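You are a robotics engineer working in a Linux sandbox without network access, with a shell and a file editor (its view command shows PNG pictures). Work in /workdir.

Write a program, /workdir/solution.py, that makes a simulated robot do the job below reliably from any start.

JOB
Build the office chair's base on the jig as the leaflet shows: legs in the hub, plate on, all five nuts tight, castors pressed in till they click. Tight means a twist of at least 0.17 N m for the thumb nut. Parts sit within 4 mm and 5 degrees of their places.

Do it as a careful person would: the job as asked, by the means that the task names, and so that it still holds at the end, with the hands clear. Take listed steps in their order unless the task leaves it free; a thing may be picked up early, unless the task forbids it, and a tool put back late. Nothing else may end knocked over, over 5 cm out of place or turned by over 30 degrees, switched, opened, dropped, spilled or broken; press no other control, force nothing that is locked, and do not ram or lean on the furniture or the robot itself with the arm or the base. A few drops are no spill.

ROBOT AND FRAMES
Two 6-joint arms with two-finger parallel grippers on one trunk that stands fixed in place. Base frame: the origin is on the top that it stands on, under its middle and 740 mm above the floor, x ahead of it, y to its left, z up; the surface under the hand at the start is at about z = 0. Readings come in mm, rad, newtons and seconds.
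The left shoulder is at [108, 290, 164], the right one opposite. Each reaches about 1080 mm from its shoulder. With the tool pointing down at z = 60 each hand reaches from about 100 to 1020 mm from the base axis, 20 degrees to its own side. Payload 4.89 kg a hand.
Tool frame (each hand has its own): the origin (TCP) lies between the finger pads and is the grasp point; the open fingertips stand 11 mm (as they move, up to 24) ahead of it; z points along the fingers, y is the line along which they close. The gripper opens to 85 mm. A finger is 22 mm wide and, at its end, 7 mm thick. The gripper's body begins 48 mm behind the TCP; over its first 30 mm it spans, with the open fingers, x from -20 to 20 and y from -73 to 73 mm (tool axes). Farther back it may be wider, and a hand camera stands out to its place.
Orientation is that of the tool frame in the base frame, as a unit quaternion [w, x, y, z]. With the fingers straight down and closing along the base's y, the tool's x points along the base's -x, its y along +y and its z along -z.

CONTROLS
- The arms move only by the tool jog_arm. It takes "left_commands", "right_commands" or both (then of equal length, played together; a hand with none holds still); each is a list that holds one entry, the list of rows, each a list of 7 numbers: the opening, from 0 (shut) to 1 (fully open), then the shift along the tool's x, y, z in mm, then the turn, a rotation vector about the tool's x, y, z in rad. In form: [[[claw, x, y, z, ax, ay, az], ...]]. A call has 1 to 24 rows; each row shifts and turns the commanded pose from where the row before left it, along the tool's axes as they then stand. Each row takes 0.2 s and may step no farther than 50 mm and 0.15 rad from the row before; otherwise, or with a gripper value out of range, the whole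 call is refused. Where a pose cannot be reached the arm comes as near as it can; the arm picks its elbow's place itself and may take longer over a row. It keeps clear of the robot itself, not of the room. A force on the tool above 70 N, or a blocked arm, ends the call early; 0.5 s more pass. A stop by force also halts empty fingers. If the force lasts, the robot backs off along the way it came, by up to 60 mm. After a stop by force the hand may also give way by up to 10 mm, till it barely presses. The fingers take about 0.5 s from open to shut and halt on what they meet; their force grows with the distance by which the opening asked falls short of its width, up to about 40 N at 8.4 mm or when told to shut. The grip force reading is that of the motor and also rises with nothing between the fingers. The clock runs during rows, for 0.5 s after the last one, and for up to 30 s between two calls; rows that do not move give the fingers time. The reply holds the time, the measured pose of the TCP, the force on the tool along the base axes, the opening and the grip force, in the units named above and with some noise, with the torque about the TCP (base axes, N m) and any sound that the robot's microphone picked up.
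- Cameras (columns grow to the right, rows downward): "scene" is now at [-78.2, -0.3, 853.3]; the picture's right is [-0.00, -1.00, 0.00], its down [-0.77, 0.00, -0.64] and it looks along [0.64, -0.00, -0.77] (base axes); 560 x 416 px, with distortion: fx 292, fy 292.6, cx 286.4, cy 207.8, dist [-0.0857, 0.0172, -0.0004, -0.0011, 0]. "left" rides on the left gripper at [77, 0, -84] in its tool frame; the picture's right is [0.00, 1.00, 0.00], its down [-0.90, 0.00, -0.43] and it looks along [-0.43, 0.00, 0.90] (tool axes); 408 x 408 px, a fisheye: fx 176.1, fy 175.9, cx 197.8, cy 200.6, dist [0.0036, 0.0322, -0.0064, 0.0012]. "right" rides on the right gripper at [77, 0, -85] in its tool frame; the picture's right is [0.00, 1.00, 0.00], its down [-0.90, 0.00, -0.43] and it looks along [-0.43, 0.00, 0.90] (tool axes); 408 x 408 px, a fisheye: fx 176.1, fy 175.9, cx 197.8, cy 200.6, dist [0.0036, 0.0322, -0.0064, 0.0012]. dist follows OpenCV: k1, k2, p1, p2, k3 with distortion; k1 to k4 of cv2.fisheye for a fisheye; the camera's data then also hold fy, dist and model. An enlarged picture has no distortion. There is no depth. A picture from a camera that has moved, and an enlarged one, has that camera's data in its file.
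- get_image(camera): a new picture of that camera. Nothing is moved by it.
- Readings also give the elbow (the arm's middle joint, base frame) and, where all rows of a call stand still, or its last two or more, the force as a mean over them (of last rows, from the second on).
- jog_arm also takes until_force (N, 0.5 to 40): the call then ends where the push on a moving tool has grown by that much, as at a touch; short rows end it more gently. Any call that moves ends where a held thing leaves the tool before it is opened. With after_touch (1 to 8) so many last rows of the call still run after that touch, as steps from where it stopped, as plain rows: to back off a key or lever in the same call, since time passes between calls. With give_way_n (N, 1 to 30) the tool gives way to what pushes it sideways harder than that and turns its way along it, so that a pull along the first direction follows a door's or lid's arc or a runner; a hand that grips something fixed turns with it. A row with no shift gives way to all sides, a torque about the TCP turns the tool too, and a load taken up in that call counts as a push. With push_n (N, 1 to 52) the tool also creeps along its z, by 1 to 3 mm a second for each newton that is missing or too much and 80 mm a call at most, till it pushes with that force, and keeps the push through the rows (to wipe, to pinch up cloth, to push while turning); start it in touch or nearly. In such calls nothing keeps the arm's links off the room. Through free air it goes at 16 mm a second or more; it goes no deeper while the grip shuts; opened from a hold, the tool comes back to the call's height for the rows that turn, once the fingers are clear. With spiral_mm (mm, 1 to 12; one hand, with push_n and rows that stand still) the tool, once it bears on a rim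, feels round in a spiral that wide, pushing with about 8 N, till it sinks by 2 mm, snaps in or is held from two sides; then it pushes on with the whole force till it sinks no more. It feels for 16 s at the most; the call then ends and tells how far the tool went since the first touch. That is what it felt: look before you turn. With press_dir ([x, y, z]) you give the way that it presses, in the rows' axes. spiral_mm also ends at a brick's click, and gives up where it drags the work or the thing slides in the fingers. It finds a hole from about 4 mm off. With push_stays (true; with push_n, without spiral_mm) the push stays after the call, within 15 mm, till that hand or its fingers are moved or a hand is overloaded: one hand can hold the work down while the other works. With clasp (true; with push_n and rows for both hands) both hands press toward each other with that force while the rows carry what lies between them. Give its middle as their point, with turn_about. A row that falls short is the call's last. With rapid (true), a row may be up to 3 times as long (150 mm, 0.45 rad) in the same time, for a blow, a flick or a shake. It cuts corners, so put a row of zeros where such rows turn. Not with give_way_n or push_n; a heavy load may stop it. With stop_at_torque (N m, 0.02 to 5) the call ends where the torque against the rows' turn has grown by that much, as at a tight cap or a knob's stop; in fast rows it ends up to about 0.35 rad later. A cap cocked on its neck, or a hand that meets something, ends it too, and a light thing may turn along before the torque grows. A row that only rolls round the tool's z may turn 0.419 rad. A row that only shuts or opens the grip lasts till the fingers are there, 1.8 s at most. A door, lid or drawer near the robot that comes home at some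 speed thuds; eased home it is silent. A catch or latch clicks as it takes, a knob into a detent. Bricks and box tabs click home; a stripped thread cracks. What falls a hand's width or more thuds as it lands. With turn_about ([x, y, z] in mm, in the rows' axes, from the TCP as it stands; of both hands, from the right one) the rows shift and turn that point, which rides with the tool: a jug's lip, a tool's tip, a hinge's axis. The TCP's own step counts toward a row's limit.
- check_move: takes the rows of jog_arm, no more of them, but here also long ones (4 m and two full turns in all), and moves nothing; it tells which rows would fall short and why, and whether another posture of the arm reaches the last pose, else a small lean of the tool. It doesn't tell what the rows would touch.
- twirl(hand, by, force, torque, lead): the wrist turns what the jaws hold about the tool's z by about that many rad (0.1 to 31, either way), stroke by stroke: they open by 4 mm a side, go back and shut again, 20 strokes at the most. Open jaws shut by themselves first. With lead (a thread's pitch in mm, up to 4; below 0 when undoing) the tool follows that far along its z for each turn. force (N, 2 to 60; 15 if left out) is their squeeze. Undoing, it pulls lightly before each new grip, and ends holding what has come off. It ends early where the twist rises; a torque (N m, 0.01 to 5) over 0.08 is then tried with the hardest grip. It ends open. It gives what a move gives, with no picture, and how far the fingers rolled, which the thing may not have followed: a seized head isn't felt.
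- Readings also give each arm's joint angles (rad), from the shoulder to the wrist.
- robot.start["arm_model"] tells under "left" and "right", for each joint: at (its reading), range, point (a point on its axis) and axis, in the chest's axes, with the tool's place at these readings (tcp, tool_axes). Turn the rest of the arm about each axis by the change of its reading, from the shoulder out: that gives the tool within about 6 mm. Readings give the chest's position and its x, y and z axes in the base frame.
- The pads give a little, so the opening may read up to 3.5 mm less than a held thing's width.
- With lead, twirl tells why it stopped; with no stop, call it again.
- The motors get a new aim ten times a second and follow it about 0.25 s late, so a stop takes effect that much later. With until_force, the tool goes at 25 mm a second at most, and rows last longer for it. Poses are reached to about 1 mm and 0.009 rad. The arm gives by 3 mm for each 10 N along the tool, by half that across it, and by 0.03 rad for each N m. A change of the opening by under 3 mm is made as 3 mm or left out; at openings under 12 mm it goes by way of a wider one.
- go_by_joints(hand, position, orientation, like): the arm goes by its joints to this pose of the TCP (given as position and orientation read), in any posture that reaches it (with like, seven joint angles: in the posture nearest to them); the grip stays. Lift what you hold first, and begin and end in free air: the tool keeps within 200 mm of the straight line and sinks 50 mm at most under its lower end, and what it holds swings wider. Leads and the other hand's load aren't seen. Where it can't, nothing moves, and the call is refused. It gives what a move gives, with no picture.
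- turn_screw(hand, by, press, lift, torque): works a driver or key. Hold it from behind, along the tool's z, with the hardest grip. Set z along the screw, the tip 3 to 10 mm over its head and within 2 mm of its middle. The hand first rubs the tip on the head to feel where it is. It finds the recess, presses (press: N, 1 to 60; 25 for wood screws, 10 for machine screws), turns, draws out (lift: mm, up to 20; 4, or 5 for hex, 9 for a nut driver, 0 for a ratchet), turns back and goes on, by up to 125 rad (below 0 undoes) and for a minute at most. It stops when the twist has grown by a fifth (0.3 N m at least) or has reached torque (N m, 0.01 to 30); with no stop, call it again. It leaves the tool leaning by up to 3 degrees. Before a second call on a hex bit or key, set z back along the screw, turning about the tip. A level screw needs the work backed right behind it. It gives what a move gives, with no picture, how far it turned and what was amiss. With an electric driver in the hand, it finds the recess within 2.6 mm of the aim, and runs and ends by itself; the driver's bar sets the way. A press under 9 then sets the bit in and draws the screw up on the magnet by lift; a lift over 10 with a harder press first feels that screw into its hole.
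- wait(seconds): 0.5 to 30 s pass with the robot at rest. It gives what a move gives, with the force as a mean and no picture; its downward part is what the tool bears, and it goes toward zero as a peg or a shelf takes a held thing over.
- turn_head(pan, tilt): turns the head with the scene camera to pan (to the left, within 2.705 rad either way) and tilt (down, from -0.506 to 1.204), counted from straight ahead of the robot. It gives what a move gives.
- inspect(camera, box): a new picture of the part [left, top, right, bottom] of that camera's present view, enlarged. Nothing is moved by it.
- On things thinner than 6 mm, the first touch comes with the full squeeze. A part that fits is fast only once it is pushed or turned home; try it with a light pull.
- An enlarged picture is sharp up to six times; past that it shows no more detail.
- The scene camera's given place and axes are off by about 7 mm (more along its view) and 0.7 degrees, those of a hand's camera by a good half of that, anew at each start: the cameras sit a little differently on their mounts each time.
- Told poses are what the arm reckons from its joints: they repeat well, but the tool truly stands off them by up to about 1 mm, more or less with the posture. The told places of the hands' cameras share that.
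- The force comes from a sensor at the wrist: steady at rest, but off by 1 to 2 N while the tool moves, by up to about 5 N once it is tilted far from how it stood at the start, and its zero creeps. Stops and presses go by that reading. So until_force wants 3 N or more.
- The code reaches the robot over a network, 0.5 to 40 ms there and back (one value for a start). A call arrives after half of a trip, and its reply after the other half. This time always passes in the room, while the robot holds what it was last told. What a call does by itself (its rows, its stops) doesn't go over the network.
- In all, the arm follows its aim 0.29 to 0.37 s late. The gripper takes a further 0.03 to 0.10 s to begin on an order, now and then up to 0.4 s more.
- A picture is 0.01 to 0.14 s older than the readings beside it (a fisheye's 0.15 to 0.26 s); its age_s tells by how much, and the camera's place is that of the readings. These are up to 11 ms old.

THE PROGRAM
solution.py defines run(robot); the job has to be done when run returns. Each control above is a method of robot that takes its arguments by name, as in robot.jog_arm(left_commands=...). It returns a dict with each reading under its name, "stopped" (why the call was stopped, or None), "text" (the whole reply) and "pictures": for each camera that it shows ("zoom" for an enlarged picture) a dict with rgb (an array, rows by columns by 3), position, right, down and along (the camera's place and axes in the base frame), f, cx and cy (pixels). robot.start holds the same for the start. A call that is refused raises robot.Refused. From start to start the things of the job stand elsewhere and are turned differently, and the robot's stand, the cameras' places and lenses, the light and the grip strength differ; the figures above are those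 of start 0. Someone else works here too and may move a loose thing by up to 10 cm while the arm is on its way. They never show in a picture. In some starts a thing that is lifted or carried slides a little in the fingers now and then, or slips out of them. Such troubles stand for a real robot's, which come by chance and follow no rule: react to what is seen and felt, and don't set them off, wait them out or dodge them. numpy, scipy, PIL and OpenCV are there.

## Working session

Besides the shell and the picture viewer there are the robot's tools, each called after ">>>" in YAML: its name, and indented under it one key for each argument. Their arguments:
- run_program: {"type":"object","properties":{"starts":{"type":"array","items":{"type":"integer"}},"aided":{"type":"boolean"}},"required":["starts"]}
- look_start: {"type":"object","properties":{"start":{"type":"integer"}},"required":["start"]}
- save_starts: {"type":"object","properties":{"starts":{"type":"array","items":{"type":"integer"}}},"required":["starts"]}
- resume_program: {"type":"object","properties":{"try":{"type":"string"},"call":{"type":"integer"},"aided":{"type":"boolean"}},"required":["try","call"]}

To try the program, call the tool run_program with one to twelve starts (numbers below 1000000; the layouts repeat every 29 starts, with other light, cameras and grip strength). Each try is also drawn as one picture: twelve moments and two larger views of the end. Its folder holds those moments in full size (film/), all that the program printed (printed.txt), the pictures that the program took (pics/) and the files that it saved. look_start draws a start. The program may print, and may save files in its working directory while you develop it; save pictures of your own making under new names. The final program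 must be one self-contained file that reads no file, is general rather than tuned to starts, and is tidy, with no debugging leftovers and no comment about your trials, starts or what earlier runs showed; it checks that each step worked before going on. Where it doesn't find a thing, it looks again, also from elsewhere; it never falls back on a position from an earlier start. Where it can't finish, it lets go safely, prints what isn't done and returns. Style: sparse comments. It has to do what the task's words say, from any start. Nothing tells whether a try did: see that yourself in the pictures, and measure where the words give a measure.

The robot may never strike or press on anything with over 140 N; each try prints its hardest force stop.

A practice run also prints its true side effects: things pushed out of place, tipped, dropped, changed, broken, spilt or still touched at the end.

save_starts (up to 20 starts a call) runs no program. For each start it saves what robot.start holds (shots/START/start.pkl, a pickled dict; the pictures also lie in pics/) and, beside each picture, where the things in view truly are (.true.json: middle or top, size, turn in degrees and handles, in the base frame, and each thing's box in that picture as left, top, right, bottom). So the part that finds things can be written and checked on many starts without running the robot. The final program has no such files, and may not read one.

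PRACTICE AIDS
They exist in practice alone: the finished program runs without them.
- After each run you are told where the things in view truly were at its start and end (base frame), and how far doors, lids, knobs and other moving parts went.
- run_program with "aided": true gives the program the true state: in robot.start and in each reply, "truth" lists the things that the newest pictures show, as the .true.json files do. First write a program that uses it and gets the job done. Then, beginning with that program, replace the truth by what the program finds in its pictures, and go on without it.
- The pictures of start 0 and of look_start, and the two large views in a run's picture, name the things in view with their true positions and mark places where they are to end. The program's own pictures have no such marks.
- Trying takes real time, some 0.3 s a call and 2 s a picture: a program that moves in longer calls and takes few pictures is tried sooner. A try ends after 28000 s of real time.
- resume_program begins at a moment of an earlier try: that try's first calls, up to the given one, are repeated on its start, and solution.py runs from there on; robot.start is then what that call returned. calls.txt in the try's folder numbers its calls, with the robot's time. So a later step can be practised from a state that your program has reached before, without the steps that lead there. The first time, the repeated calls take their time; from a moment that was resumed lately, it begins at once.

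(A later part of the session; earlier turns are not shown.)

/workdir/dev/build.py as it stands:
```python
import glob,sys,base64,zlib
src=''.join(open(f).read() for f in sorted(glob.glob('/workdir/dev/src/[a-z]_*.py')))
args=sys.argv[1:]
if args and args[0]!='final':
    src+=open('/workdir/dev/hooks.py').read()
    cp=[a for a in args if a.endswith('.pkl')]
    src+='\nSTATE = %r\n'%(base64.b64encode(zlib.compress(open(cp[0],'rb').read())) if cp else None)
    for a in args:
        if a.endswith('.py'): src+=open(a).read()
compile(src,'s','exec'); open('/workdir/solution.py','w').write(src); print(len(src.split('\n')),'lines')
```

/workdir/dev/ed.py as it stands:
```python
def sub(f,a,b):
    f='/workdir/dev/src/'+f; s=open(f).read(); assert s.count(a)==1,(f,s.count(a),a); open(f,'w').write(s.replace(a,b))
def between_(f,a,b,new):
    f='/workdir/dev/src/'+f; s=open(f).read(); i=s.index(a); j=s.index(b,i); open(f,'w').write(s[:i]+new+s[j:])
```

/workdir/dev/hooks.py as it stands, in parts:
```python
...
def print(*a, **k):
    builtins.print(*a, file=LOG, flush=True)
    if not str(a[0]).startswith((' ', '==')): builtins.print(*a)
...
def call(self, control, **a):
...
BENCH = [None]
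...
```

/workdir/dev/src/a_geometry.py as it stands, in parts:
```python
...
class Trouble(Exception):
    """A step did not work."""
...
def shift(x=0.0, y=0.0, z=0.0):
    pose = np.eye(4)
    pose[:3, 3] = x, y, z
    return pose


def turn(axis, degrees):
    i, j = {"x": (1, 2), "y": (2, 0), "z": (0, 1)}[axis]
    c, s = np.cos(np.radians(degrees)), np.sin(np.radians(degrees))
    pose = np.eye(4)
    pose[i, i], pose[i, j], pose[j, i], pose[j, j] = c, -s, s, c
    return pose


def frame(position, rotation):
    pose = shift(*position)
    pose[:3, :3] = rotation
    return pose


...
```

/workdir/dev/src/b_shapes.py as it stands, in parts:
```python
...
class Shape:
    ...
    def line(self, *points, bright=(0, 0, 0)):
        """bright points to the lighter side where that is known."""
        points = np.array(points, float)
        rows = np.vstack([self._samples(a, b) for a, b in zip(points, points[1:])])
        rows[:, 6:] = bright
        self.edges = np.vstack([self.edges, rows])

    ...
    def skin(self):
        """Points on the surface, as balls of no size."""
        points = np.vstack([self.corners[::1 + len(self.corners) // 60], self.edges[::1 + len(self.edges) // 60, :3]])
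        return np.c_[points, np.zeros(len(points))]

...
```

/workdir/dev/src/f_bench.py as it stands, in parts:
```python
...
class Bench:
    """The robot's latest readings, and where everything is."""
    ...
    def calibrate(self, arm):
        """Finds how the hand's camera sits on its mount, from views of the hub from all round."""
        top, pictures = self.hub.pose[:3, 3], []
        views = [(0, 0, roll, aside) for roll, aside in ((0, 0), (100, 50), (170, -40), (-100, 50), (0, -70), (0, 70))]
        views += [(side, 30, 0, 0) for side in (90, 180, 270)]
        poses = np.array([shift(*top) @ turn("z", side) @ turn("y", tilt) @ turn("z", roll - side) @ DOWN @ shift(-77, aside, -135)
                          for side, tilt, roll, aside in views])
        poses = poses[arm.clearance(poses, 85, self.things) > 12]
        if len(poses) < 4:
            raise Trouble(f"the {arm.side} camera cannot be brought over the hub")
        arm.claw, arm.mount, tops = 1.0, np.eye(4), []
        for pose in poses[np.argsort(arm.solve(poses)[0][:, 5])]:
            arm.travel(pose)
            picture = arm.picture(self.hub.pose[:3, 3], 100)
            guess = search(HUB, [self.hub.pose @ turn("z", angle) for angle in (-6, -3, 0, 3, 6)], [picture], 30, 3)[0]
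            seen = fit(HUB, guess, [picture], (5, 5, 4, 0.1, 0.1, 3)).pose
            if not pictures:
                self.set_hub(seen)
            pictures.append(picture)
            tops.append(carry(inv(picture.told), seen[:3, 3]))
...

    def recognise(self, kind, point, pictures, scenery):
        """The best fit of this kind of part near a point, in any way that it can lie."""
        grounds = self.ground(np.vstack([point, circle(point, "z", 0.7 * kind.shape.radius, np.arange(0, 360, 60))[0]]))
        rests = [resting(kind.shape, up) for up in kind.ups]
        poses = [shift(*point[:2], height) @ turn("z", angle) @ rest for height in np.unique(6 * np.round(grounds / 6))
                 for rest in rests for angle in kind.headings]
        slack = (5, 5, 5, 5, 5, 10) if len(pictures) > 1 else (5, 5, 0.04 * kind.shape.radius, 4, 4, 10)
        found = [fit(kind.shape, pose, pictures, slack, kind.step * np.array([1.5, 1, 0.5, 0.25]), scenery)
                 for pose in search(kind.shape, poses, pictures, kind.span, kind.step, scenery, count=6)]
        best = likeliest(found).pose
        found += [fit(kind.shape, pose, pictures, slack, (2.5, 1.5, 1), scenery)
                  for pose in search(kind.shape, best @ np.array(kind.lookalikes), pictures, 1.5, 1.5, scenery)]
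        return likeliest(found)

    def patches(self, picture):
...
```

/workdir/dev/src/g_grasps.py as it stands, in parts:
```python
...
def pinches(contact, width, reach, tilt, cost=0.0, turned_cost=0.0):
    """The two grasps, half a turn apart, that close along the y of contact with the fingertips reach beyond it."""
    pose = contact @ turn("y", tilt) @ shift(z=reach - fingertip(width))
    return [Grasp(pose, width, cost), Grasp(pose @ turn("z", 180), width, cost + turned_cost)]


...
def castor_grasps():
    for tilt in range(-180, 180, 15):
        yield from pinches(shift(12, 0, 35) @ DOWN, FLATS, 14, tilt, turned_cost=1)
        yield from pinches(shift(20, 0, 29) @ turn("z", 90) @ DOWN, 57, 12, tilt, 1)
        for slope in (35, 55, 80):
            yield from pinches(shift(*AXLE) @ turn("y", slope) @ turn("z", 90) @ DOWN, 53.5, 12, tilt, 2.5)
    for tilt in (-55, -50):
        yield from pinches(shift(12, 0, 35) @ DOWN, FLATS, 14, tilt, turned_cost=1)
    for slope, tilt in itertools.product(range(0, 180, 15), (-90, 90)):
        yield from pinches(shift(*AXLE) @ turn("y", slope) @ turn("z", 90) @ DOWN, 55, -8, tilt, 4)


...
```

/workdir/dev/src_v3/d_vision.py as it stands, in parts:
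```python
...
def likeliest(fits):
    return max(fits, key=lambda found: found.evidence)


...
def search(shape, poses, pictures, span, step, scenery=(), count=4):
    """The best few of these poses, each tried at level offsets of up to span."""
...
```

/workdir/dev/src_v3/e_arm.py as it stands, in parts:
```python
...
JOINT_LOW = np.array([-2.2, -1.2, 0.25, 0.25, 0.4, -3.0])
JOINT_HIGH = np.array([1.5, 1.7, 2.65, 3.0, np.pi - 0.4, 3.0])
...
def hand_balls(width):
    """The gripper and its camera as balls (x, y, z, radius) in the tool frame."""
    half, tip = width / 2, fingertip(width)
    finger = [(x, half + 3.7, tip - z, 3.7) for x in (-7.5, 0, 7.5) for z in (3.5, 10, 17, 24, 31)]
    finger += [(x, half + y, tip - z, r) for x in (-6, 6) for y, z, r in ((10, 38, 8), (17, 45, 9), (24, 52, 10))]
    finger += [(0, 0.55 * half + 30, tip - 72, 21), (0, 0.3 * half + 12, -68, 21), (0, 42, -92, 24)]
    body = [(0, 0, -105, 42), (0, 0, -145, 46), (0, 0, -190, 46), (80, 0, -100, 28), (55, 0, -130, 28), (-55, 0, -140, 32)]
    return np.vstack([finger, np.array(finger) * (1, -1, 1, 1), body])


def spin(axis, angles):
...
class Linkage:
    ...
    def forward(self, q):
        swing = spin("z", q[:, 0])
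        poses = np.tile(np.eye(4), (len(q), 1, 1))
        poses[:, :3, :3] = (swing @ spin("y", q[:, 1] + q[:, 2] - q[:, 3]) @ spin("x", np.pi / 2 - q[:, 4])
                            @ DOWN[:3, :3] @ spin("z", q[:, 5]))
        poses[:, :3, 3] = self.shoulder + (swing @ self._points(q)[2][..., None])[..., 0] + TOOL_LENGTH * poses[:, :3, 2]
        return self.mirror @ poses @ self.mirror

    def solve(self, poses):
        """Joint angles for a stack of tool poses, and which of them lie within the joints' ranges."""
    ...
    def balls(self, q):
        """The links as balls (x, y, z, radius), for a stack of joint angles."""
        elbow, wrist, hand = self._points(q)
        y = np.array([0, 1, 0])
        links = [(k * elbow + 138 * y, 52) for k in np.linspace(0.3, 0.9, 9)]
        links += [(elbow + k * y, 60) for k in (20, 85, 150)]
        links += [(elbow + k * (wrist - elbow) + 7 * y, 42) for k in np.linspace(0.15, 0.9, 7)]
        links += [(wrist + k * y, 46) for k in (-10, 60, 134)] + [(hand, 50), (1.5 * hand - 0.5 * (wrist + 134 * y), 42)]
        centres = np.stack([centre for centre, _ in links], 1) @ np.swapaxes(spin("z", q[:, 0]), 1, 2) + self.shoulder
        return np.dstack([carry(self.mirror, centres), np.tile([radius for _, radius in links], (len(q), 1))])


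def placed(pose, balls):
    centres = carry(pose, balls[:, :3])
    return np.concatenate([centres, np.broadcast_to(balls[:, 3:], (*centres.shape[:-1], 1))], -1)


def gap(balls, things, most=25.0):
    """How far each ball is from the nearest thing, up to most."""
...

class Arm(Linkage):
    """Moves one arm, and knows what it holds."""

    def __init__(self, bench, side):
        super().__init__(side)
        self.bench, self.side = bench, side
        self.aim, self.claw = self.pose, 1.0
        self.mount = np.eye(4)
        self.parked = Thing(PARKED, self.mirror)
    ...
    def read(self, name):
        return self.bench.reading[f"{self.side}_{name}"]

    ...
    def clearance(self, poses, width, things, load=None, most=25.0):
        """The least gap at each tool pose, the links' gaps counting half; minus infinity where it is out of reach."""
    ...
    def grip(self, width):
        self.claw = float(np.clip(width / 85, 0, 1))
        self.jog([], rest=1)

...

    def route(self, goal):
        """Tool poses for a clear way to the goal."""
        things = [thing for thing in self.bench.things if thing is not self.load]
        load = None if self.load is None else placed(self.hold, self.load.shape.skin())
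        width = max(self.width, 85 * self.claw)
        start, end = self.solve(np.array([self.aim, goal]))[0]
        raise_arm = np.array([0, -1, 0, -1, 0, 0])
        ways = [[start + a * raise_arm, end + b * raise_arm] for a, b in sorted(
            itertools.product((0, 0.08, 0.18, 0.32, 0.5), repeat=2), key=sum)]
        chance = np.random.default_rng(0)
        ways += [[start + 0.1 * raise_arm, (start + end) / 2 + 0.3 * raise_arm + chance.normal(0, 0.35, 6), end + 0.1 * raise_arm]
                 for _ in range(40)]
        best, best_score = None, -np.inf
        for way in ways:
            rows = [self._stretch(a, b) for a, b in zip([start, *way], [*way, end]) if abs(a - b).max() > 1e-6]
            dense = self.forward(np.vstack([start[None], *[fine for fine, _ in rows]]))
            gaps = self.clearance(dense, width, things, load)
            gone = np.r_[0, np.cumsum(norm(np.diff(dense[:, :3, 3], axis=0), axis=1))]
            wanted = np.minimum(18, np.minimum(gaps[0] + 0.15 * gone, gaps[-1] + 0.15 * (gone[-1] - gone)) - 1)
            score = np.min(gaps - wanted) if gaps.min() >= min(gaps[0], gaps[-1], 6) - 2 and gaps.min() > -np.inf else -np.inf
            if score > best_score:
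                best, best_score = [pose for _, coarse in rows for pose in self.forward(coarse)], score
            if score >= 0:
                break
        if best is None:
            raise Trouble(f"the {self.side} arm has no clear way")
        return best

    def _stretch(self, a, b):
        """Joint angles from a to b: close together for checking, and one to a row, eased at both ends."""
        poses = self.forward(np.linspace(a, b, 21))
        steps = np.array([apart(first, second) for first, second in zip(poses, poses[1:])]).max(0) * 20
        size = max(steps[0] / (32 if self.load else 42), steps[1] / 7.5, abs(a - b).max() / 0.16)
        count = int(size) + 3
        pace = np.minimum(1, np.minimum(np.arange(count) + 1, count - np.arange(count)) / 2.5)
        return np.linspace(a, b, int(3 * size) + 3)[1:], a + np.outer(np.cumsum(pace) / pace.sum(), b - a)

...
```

```bash
cd /workdir/dev; cp -r src src_v4; cat > x1.py <<'E'
from ed import *
# hand and arm models
between_('e_arm.py','    finger = [(x, half + 3.7','    return np.vstack([finger','''    finger = [(x, half + 3.7, tip - z, 3.7) for x in (-7.5, 0, 7.5) for z in (3.5, 10, 17, 24, 31)]
    finger += [(x, half + 9.5, tip - z, 3.7) for x in (-4, 4) for z in (11, 19, 27)]
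    finger += [(x, half + y, tip - z, r) for x in (-6, 6) for y, z, r in ((10, 38, 8), (17, 45, 9), (24, 52, 10))]
    finger += [(0, 0.55 * half + 30, tip - 72, 21), (0, 59, -62 - 0.62 * half, 11), (0, 0.3 * half + 12, -68, 21), (0, 42, -92, 24)]
    body = [(0, 0, -105, 42), (0, 0, -145, 46), (0, 0, -190, 46), (79, 0, -97, 25), (53, 0, -115, 16)]
    body += [(-43, y, z, 14.5) for y in (-5, 5) for z in (-91, -112)]
''')
sub('e_arm.py','''        links = [(k * elbow + 138 * y, 52) for k in np.linspace(0.3, 0.9, 9)]
        links += [(elbow + k * y, 60) for k in (20, 85, 150)]
''','''        links = [(k * elbow + 138 * y, 52) for k in np.linspace(0.3, 0.75, 7)] + [(0.93 * elbow + 138 * y, 86)]
        links += [(elbow + k * y, 62) for k in (10, 60)] + [(0.87 * elbow + 0.13 * wrist + 7 * y, 58)]
''')
sub('e_arm.py','np.linspace(0.15, 0.9, 7)]','np.linspace(0.25, 0.9, 6)]')
# routes
between_('e_arm.py','    def route(self, goal):','    def _stretch','''    def route(self, goal):
        """Tool poses for a clear way to the goal: an arc if there is one, else a way round."""
        things = [thing for thing in self.bench.things if thing is not self.load]
        load = None if self.load is None else placed(self.hold, self.load.shape.skin())
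        width = max(self.width, 85 * self.claw)
        start, end = self.solve(np.array([self.aim, goal]))[0].clip(JOINT_LOW + 1e-3, JOINT_HIGH - 1e-3)
        ends = self.forward(np.array([start, end]))
        at_ends = self.clearance(ends, width, things, load)

        def clear(way, room):
            poses = self.forward(np.vstack([self._stretch(a, b)[0] for a, b in zip(way, way[1:])]))
            gone = norm(poses[:, None, :3, 3] - ends[:, :3, 3], axis=2)
            return np.all(self.clearance(poses, width, things, load) >= np.minimum(room, (at_ends + room / 120 * gone).min(1) - 1.5))

        raised = np.array([0, -1, 0, -1, 0, 0])
        arcs = [[start, start + a * raised, end + b * raised, end]
                for a, b in sorted(itertools.product((0, 0.08, 0.18, 0.32, 0.5), repeat=2), key=sum)]
        for room in (18, 6):
            way = next((way for way in itertools.chain(arcs, detours(start, end, lambda way: clear(way, room))) if clear(way, room)), None)
            if way is not None:
                return [pose for a, b in zip(way, way[1:]) if abs(a - b).max() > 1e-6 for pose in self.forward(self._stretch(a, b)[1])]
        raise Trouble(f"the {self.side} arm has no clear way")

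''')
sub('e_arm.py','''class Arm(Linkage):''','''def detours(start, end, clear):
    """Ways between two postures, from trees of clear steps grown at random from both."""
    chance, trees = np.random.default_rng(0), ([[start]], [[end]])
    for k in range(300):
        own, other = trees[k % 2], trees[1 - k % 2]
        way = own[chance.integers(len(own))]
        q = way[-1] + chance.normal(0, 0.25, 6) + (0, -0.1, 0, -0.1, 0, 0)
        if clear([way[-1], q]):
            own.append([*way, q])
            way = own[-1] + min(other, key=lambda way: norm(way[-1] - q))[::-1]
            yield way[::-1] if k % 2 else way


class Arm(Linkage):''')
# grasps
sub('g_grasps.py','''shift(*AXLE) @ turn("y", slope) @ turn("z", 90) @ DOWN, 53.5, 12''','''shift(*AXLE) @ turn("y", slope) @ shift(1.75) @ turn("z", 90) @ DOWN, 53.5, 12''')
sub('g_grasps.py','''    for slope, tilt in itertools.product(range(0, 180, 15), (-90, 90)):
        yield from pinches(shift(*AXLE) @ turn("y", slope) @ turn("z", 90) @ DOWN, 55, -8, tilt, 4)''','''    for slope, tilt in itertools.product(range(0, 165, 15), (-90, 90)):
        yield from pinches(shift(*AXLE) @ turn("y", slope) @ shift(1.75) @ turn("z", 90) @ DOWN, 53.5, -8, tilt, 4)''')
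# calibration views
sub('f_bench.py','''        poses = np.array([shift(*top) @ turn("z", side) @ turn("y", tilt) @ turn("z", roll - side) @ DOWN @ shift(-77, aside, -135)
                          for side, tilt, roll, aside in views])
        poses = poses[arm.clearance(poses, 85, self.things) > 12]
''','''        poses = []
        for side, tilt, roll, aside in views:
            options = np.array([shift(*top) @ turn("z", side) @ turn("y", tilt + more) @ turn("z", roll - side) @ DOWN @ shift(-77, aside, -back)
                                for more in (0, -15, 15) for back in (135, 180, 230)])
            poses += list(options[arm.clearance(options, 85, self.things) > 8][:1])
''')
sub('f_bench.py','''poses[np.argsort(arm.solve(poses)[0][:, 5])]''','''sorted(poses, key=lambda pose: arm.solve(pose[None])[0][0, 5])''')
# no part lies inside another
sub('f_bench.py','''        best = likeliest(found).pose
        found += [fit(kind.shape, pose, pictures, slack, (2.5, 1.5, 1), scenery)
                  for pose in search(kind.shape, best @ np.array(kind.lookalikes), pictures, 1.5, 1.5, scenery)]
        return likeliest(found)
''','''        best = likeliest(found).pose
        found += [fit(kind.shape, pose, pictures, slack, (2.5, 1.5, 1), scenery)
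                  for pose in search(kind.shape, best @ np.array(kind.lookalikes), pictures, 1.5, 1.5, scenery)]
        return likeliest([each for each in found if not self.buried(kind.shape, each.pose)] + [Fit(best, 0.0, -np.inf)])
''')
sub('f_bench.py','''                 for rest in rests for angle in kind.headings]
''','''                 for rest in rests for angle in kind.headings]
''')
sub('f_bench.py','''    def recognise(self, kind''','''    def buried(self, shape, pose):
        """Whether much of a part would be inside what is fixed."""
        return np.mean(gap(placed(pose, shape.skin()), [thing for thing in self.things if not thing.loose], 1.0) < -5) > 0.2

    def recognise(self, kind''')
E
python3 x1.py; cat t16.py
```

```text
# offline dry run of the planner on true layouts
exec(open('lib.py').read().replace('__file__','"lib.py"'))
print({name(Thing(s,None)):len(g) for s,g in GRASPS.items()})
SEED=int(os.environ.get('SEED',0))
class Dry(Job):
    def __init__(s,n):
        Job.__init__(s,FakeRobot(n)); s.bench=true_bench(n); s.leaflet_home=s.bench.leaflet.pose; s.steps.pop(0); s.log=[]; r=np.random.default_rng(n+SEED)
        for t in s.bench.loose(CASTORS):
            if abs(t.pose[2,1])>.9 and r.random()<.5: t.pose=t.pose@shift(*CASTOR.centre)@turn('x',180)@shift(*-CASTOR.centre)
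    def study(s,arm,thing): return True
    def take(s,arm,thing,grasp):
        arm.load,arm.hold,arm.grasp=thing,inv(grasp.pose),grasp; arm.let_go=lambda: setattr(arm,'load',None); s.log.append(f'{arm.side[0].upper()}{name(thing)[:2]}{s.move.cost:.0f}')
    def lift(s,arm): pass
    def set_down(s,arm,place): arm.load.pose=place.pose; arm.load=None; s.log[-1]+='>table'
    def insert(s,arm,place):
        if place.cost: s.log[-1]+='(SWIVEL)'
    def press_home(s,arm): return True
    def glance(s,arm,thing,slack=None): return Fit(thing.pose,1,1)
    def tighten(s,nut,seat):
        g=[g for g in GRASPS[NUT] if lean(g.pose)>179 and g.cost<1]
        c=min(awkwardness(a,[nut.pose],g,without(s.bench.things,nut)).min() for a in s.bench.arms)
        if c>2: s.log.append(f'twirl{c:.0f}')
    def slide_leaflet(s,goal):
        b=s.bench; c=plan(b.arms,b.things,[b.leaflet],[Place(goal)],[],Counter())
        s.log.append(f'LEAF{(goal-s.leaflet_home)[0,3]:.0f},{(goal-s.leaflet_home)[1,3]:.0f}[{c.arm.side[0]}{c.cost:.0f}]'); b.leaflet.pose=goal
    def recover(s): pass
ATTEMPTS=1
if __name__=='__main__':
  for n in map(int,sys.argv[1:]) if sys.argv[1:] else range(18):
    j=Dry(n); t0=time.time()
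    for st in j.steps:
        ok=j.attempt(*st); j.log.append('|')
        if not ok: break
    j.move_leaflet(j.leaflet_home) if apart(j.leaflet_home,j.bench.leaflet.pose)[0]>15 else 0
    print(n,true_hub(n)[:2],' '.join(j.log),f'{time.time()-t0:.0f}s',flush=True)
```

```bash
cd /workdir/dev; cat > e14.py <<'E'
def tell(b, tag, side='left'):
    b.call('get_image', camera=side)
    print(tag, b.reading['time'], b.reading[side + '_position'], b.reading[side + '_ft_force'], b.reading[side + '_gripper_width'], [(t['centre'], t['tilt']) for t in b.reading.get('truth', []) if 'nut' in t['name'] and norm(np.array(t['centre'][:2]) - (647, -110)) < 45 or 'nut' in t['name'] and t['centre'][1] < -130])
def run(robot):
    b = Bench.__new__(Bench); b.robot, b.reading, b.heard = robot, robot.start, ''; BENCH[0] = b
    b.arms = b.left, b.right = Arm(b, 'left'), Arm(b, 'right'); a = b.left; a.claw = 0
    b.body = lambda: np.zeros((0, 4))
    tell(b, 'start')
    a.grip(36.5); tell(b, 'open')
    for k in range(3):
        a.line(a.aim @ shift(z=-12), stride=12); tell(b, 'up')
E
python3 build.py dev e14.py
```

```text
1763 lines
```

>>> resume_program:
  try: "023_start5"
  call: 320
  aided: true

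```text
start 5: the program ran to its end; ended at 1168 s after 9 calls; force stops 0; side effects: none; picture: runs/027_start5/film.png
truly, at the start (base frame, mm): base leg middle [790.0, -456.0, 17.0], turned 90.0 degrees; base leg middle [710.0, -456.0, 17.0], turned 90.0 degrees; base leg middle [630.0, -456.0, 17.0], turned 90.0 degrees; base leg middle [550.0, -456.0, 17.0], turned 90.0 degrees; base leg middle [470.0, -456.0, 17.0], turned 90.0 degrees; clamp plate middle [840.0, 441.0, 9.0], turned 81.0 degrees; twin-wheel castor middle [885.0, 120.0, 24.0], turned 106.0 degrees; thumb nut middle [878.0, 227.0, 11.0], turned 12.0 degrees; twin-wheel castor middle [668.0, 227.0, 24.0], turned 96.0 degrees; thumb nut middle [478.0, 373.0, 11.0], turned -9.0 degrees; twin-wheel castor middle [333.0, 333.0, 24.0], turned 157.0 degrees; thumb nut middle [434.0, 129.0, 11.0], turned -89.0 degrees; twin-wheel castor middle [385.0, 212.0, 24.0], turned 129.0 degrees; thumb nut middle [519.0, 222.0, 11.0], turned 151.0 degrees; twin-wheel castor middle [682.0, 527.0, 24.0], turned -90.0 degrees; thumb nut middle [545.0, 347.0, 11.0], turned -129.0 degrees
truly, at the end (base frame, mm): base leg middle [714.0, -202.0, 51.0], turned -72.0 degrees; base leg middle [541.0, 36.0, 51.0], turned 144.0 degrees; base leg middle [819.0, -56.0, 51.0], turned 0.0 degrees; base leg middle [712.0, 91.0, 51.0], turned 72.0 degrees; base leg middle [540.0, -146.0, 51.0], turned -144.0 degrees; clamp plate middle [665.0, -55.0, 71.0], turned 18.0 degrees; twin-wheel castor middle [885.0, 120.0, 24.0], turned 106.0 degrees; thumb nut middle [697.0, -224.0, 23.0], turned -53.0 degrees; twin-wheel castor middle [668.0, 227.0, 24.0], turned 96.0 degrees; thumb nut middle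 [608.0, -55.0, 76.0], turned 150.0 degrees; twin-wheel castor middle [333.0, 333.0, 24.0], turned 157.0 degrees; thumb nut middle [711.0, -89.0, 76.0], turned 106.0 degrees; twin-wheel castor middle [385.0, 212.0, 24.0], turned 129.0 degrees; thumb nut middle [711.0, -22.0, 76.0], turned 87.0 degrees; twin-wheel castor middle [682.0, 527.0, 24.0], turned -90.0 degrees; thumb nut middle [647.0, -1.0, 76.0], turned 163.0 degrees
start 1163.9 [646.7, -111.1, 101.7] [0.5, -1.7, 2.1] 24.5 [([647.0, -111.0, 82.0], 2)]
open 1165.0 [646.7, -111.2, 101.7] [0.3, -1.4, 1.6] 36.7 [([687.0, -210.0, 25.0], 93)]
up 1166.1 [646.5, -110.8, 113.9] [0.5, -1.2, -0.2] 36.7 [([697.0, -224.0, 23.0], 90)]
up 1167.2 [646.7, -110.9, 126.1] [0.2, -0.4, 0.6] 36.7 [([697.0, -224.0, 23.0], 90)]
up 1168.0 [646.5, -111.1, 137.4] [0.5, -1.5, -0.1] 36.7 [([697.0, -224.0, 23.0], 90)]
```

```bash
cd /workdir/dev; cat > e14.py <<'E'
MODE = 'c'
def tell(b, side='left'):
    b.call('get_image', camera=side)
    t = [(t['centre'], t['tilt']) for t in b.reading.get('truth', []) if 'nut' in t['name'] and norm(np.array(t['centre'][:2]) - (647, -110)) < 25]
    return t[0] if t else None
def run(robot):
    b = Bench.__new__(Bench); b.robot, b.reading, b.heard = robot, robot.start, ''; BENCH[0] = b
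    b.arms = b.left, b.right = Arm(b, 'left'), Arm(b, 'right'); a = b.left; a.claw = 0
    b.body = lambda: np.zeros((0, 4))
    centre = shift(646.9, -109.9, 100.8) @ frame((0, 0, 0), a.pose[:3, :3])
    trials = [None] + [(r, ang) for r in (1.5, 2.2, 3) for ang in range(0, 360, 90)]
    for trial in trials:
        if trial:
            a.line(centre, stride=3, rest=1); a.grip(0); p0 = a.pose
            off = trial[0] * np.cos(np.radians(trial[1])), trial[0] * np.sin(np.radians(trial[1]))
            a.line(shift(z=8) @ p0, stride=2); a.line(shift(*off, 7) @ p0, rest=2); got = a.pose[:3, 3] - p0[:3, 3]
            a.line(shift(*off, -3) @ p0, stride=1, until_force=3)
        else: p0 = centre; got = 0
        z1 = a.pose[:3, 3] - p0[:3, 3]; t1 = tell(b)
        if MODE == 'c':
            a.jog([a.aim @ turn('z', k) for k in (-6, -12, -6, 0, 6, 12, 18)], push_n=6)
        z2 = a.pose[:3, 3] - p0[:3, 3]; f2 = a.read('ft_force'); t2 = tell(b)
        a.grip(36.5); a.line(shift(z=2) @ a.aim); t3 = tell(b)
        print('trial', trial, got, '| touch', z1, t1, '| push', z2, f2, t2, '| free', t3)
        if t3 is None: break
E
python3 build.py dev e14.py
```

```text
1777 lines
```

>>> resume_program:
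  try: "023_start5"
  call: 320
  aided: true

```text
start 5: the program ran to its end; ended at 1304 s after 138 calls; force stops 0; side effects: none; picture: runs/028_start5/film.png
truly, at the start (base frame, mm): base leg middle [790.0, -456.0, 17.0], turned 90.0 degrees; base leg middle [710.0, -456.0, 17.0], turned 90.0 degrees; base leg middle [630.0, -456.0, 17.0], turned 90.0 degrees; base leg middle [550.0, -456.0, 17.0], turned 90.0 degrees; base leg middle [470.0, -456.0, 17.0], turned 90.0 degrees; clamp plate middle [840.0, 441.0, 9.0], turned 81.0 degrees; twin-wheel castor middle [885.0, 120.0, 24.0], turned 106.0 degrees; thumb nut middle [878.0, 227.0, 11.0], turned 12.0 degrees; twin-wheel castor middle [668.0, 227.0, 24.0], turned 96.0 degrees; thumb nut middle [478.0, 373.0, 11.0], turned -9.0 degrees; twin-wheel castor middle [333.0, 333.0, 24.0], turned 157.0 degrees; thumb nut middle [434.0, 129.0, 11.0], turned -89.0 degrees; twin-wheel castor middle [385.0, 212.0, 24.0], turned 129.0 degrees; thumb nut middle [519.0, 222.0, 11.0], turned 151.0 degrees; twin-wheel castor middle [682.0, 527.0, 24.0], turned -90.0 degrees; thumb nut middle [545.0, 347.0, 11.0], turned -129.0 degrees
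truly, at the end (base frame, mm): base leg middle [714.0, -202.0, 51.0], turned -72.0 degrees; base leg middle [541.0, 36.0, 51.0], turned 144.0 degrees; base leg middle [819.0, -56.0, 51.0], turned 0.0 degrees; base leg middle [712.0, 91.0, 51.0], turned 72.0 degrees; base leg middle [540.0, -146.0, 51.0], turned -144.0 degrees; clamp plate middle [665.0, -55.0, 71.0], turned 18.0 degrees; twin-wheel castor middle [885.0, 120.0, 24.0], turned 106.0 degrees; thumb nut middle [647.0, -109.0, 80.0], turned -97.0 degrees; twin-wheel castor middle [668.0, 227.0, 24.0], turned 96.0 degrees; thumb nut middle [608.0, -55.0, 76.0], turned 150.0 degrees; twin-wheel castor middle [333.0, 333.0, 24.0], turned 157.0 degrees; thumb nut middle [711.0, -89.0, 76.0], turned 106.0 degrees; twin-wheel castor middle [385.0, 212.0, 24.0], turned 129.0 degrees; thumb nut middle [711.0, -22.0, 76.0], turned 87.0 degrees; twin-wheel castor middle [682.0, 527.0, 24.0], turned -90.0 degrees; thumb nut middle [647.0, -1.0, 76.0], turned 163.0 degrees
trial None 0 | touch [-0.2 -1.2  0.9] ([647.0, -111.0, 82.0], 2) | push [0.  0.9 0.3] [-2.5, 6.7, 5.3] ([647.0, -109.0, 81.0], 0) | free ([647.0, -109.0, 81.0], 0)
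trial (1.5, 0) [0.  0.  0.1] | touch [0.1 0.  0.1] ([647.0, -109.0, 81.0], 0) | push [-0.1  0.2  0. ] [-2.0, -0.1, 5.4] ([647.0, -109.0, 81.0], 0) | free ([647.0, -109.0, 81.0], 0)
trial (1.5, 90) [0.  0.1 0.1] | touch [0.  0.2 0.1] ([647.0, -109.0, 81.0], 0) | push [-0.2  0.4  0. ] [-3.2, 0.8, 7.4] ([647.0, -109.0, 81.0], 0) | free ([647.0, -109.0, 81.0], 0)
trial (1.5, 180) [-0.5 -0.5  1.1] | touch [-0.6 -0.5  1.1] ([647.0, -109.0, 81.0], 0) | push [-0.8 -0.2  1. ] [2.8, 0.4, 5.5] ([647.0, -109.0, 81.0], 0) | free ([647.0, -109.0, 81.0], 0)
trial (1.5, 270) [ 0.  -0.1  0.1] | touch [ 0.  -0.1  0.1] ([647.0, -109.0, 81.0], 0) | push [-0.1  0.   0. ] [-2.3, 1.0, 5.6] ([647.0, -109.0, 81.0], 0) | free ([647.0, -109.0, 81.0], 0)
trial (2.2, 0) [0.4 0.4 1.9] | touch [0.5 0.4 1.8] ([647.0, -109.0, 81.0], 0) | push [0.2 0.5 1.7] [-7.0, 1.7, 6.5] ([647.0, -109.0, 81.0], 0) | free ([647.0, -109.0, 81.0], 0)
trial (2.2, 90) [0.  0.1 0.1] | touch [0.1 0.1 0.1] ([647.0, -109.0, 81.0], 0) | push [-0.1  0.2  0.1] [-2.2, 0.4, 5.5] ([647.0, -109.0, 81.0], 0) | free ([647.0, -109.0, 81.0], 0)
trial (2.2, 180) [-0.4 -0.3  1.6] | touch [-0.3 -0.3  1.6] ([647.0, -109.0, 81.0], 0) | push [-0.7  0.1  1.5] [-1.8, 0.4, 5.8] ([647.0, -109.0, 81.0], 0) | free ([647.0, -109.0, 81.0], 0)
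trial (2.2, 270) [ 0.  -0.1  0.1] | touch [ 0.  -0.2  0. ] ([647.0, -109.0, 81.0], 0) | push [-0.2  0.  -0.1] [-2.0, 0.7, 5.2] ([647.0, -109.0, 80.0], 0) | free ([647.0, -109.0, 80.0], 0)
trial (3, 0) [0.6 0.1 1.9] | touch [0.6 0.1 1.8] ([647.0, -109.0, 80.0], 0) | push [0.5 0.1 1.8] [-1.7, 0.2, 5.1] ([647.0, -109.0, 80.0], 0) | free ([647.0, -109.0, 80.0], 0)
trial (3, 90) [0.1 0.3 0. ] | touch [0.2 0.3 0. ] ([647.0, -109.0, 80.0], 0) | push [ 0.1  0.4 -0.1] [-1.6, -0.5, 6.2] ([647.0, -109.0, 80.0], 0) | free ([647.0, -109.0, 80.0], 0)
trial (3, 180) [-0.3 -0.4  1.3] | touch [-0.3 -0.4  1.3] ([647.0, -109.0, 80.0], 0) | push [-0.6  0.   1.2] [-1.1, -0.4, 6.2] ([647.0, -109.0, 80.0], 0) | free ([647.0, -109.0, 80.0], 0)
trial (3, 270) [ 0.  -0.2  0.2] | touch [ 0.  -0.3  0.1] ([647.0, -109.0, 80.0], 0) | push [-0.1 -0.1  0. ] [-2.0, 1.0, 6.8] ([647.0, -109.0, 80.0], 0) | free ([647.0, -109.0, 80.0], 0)
```

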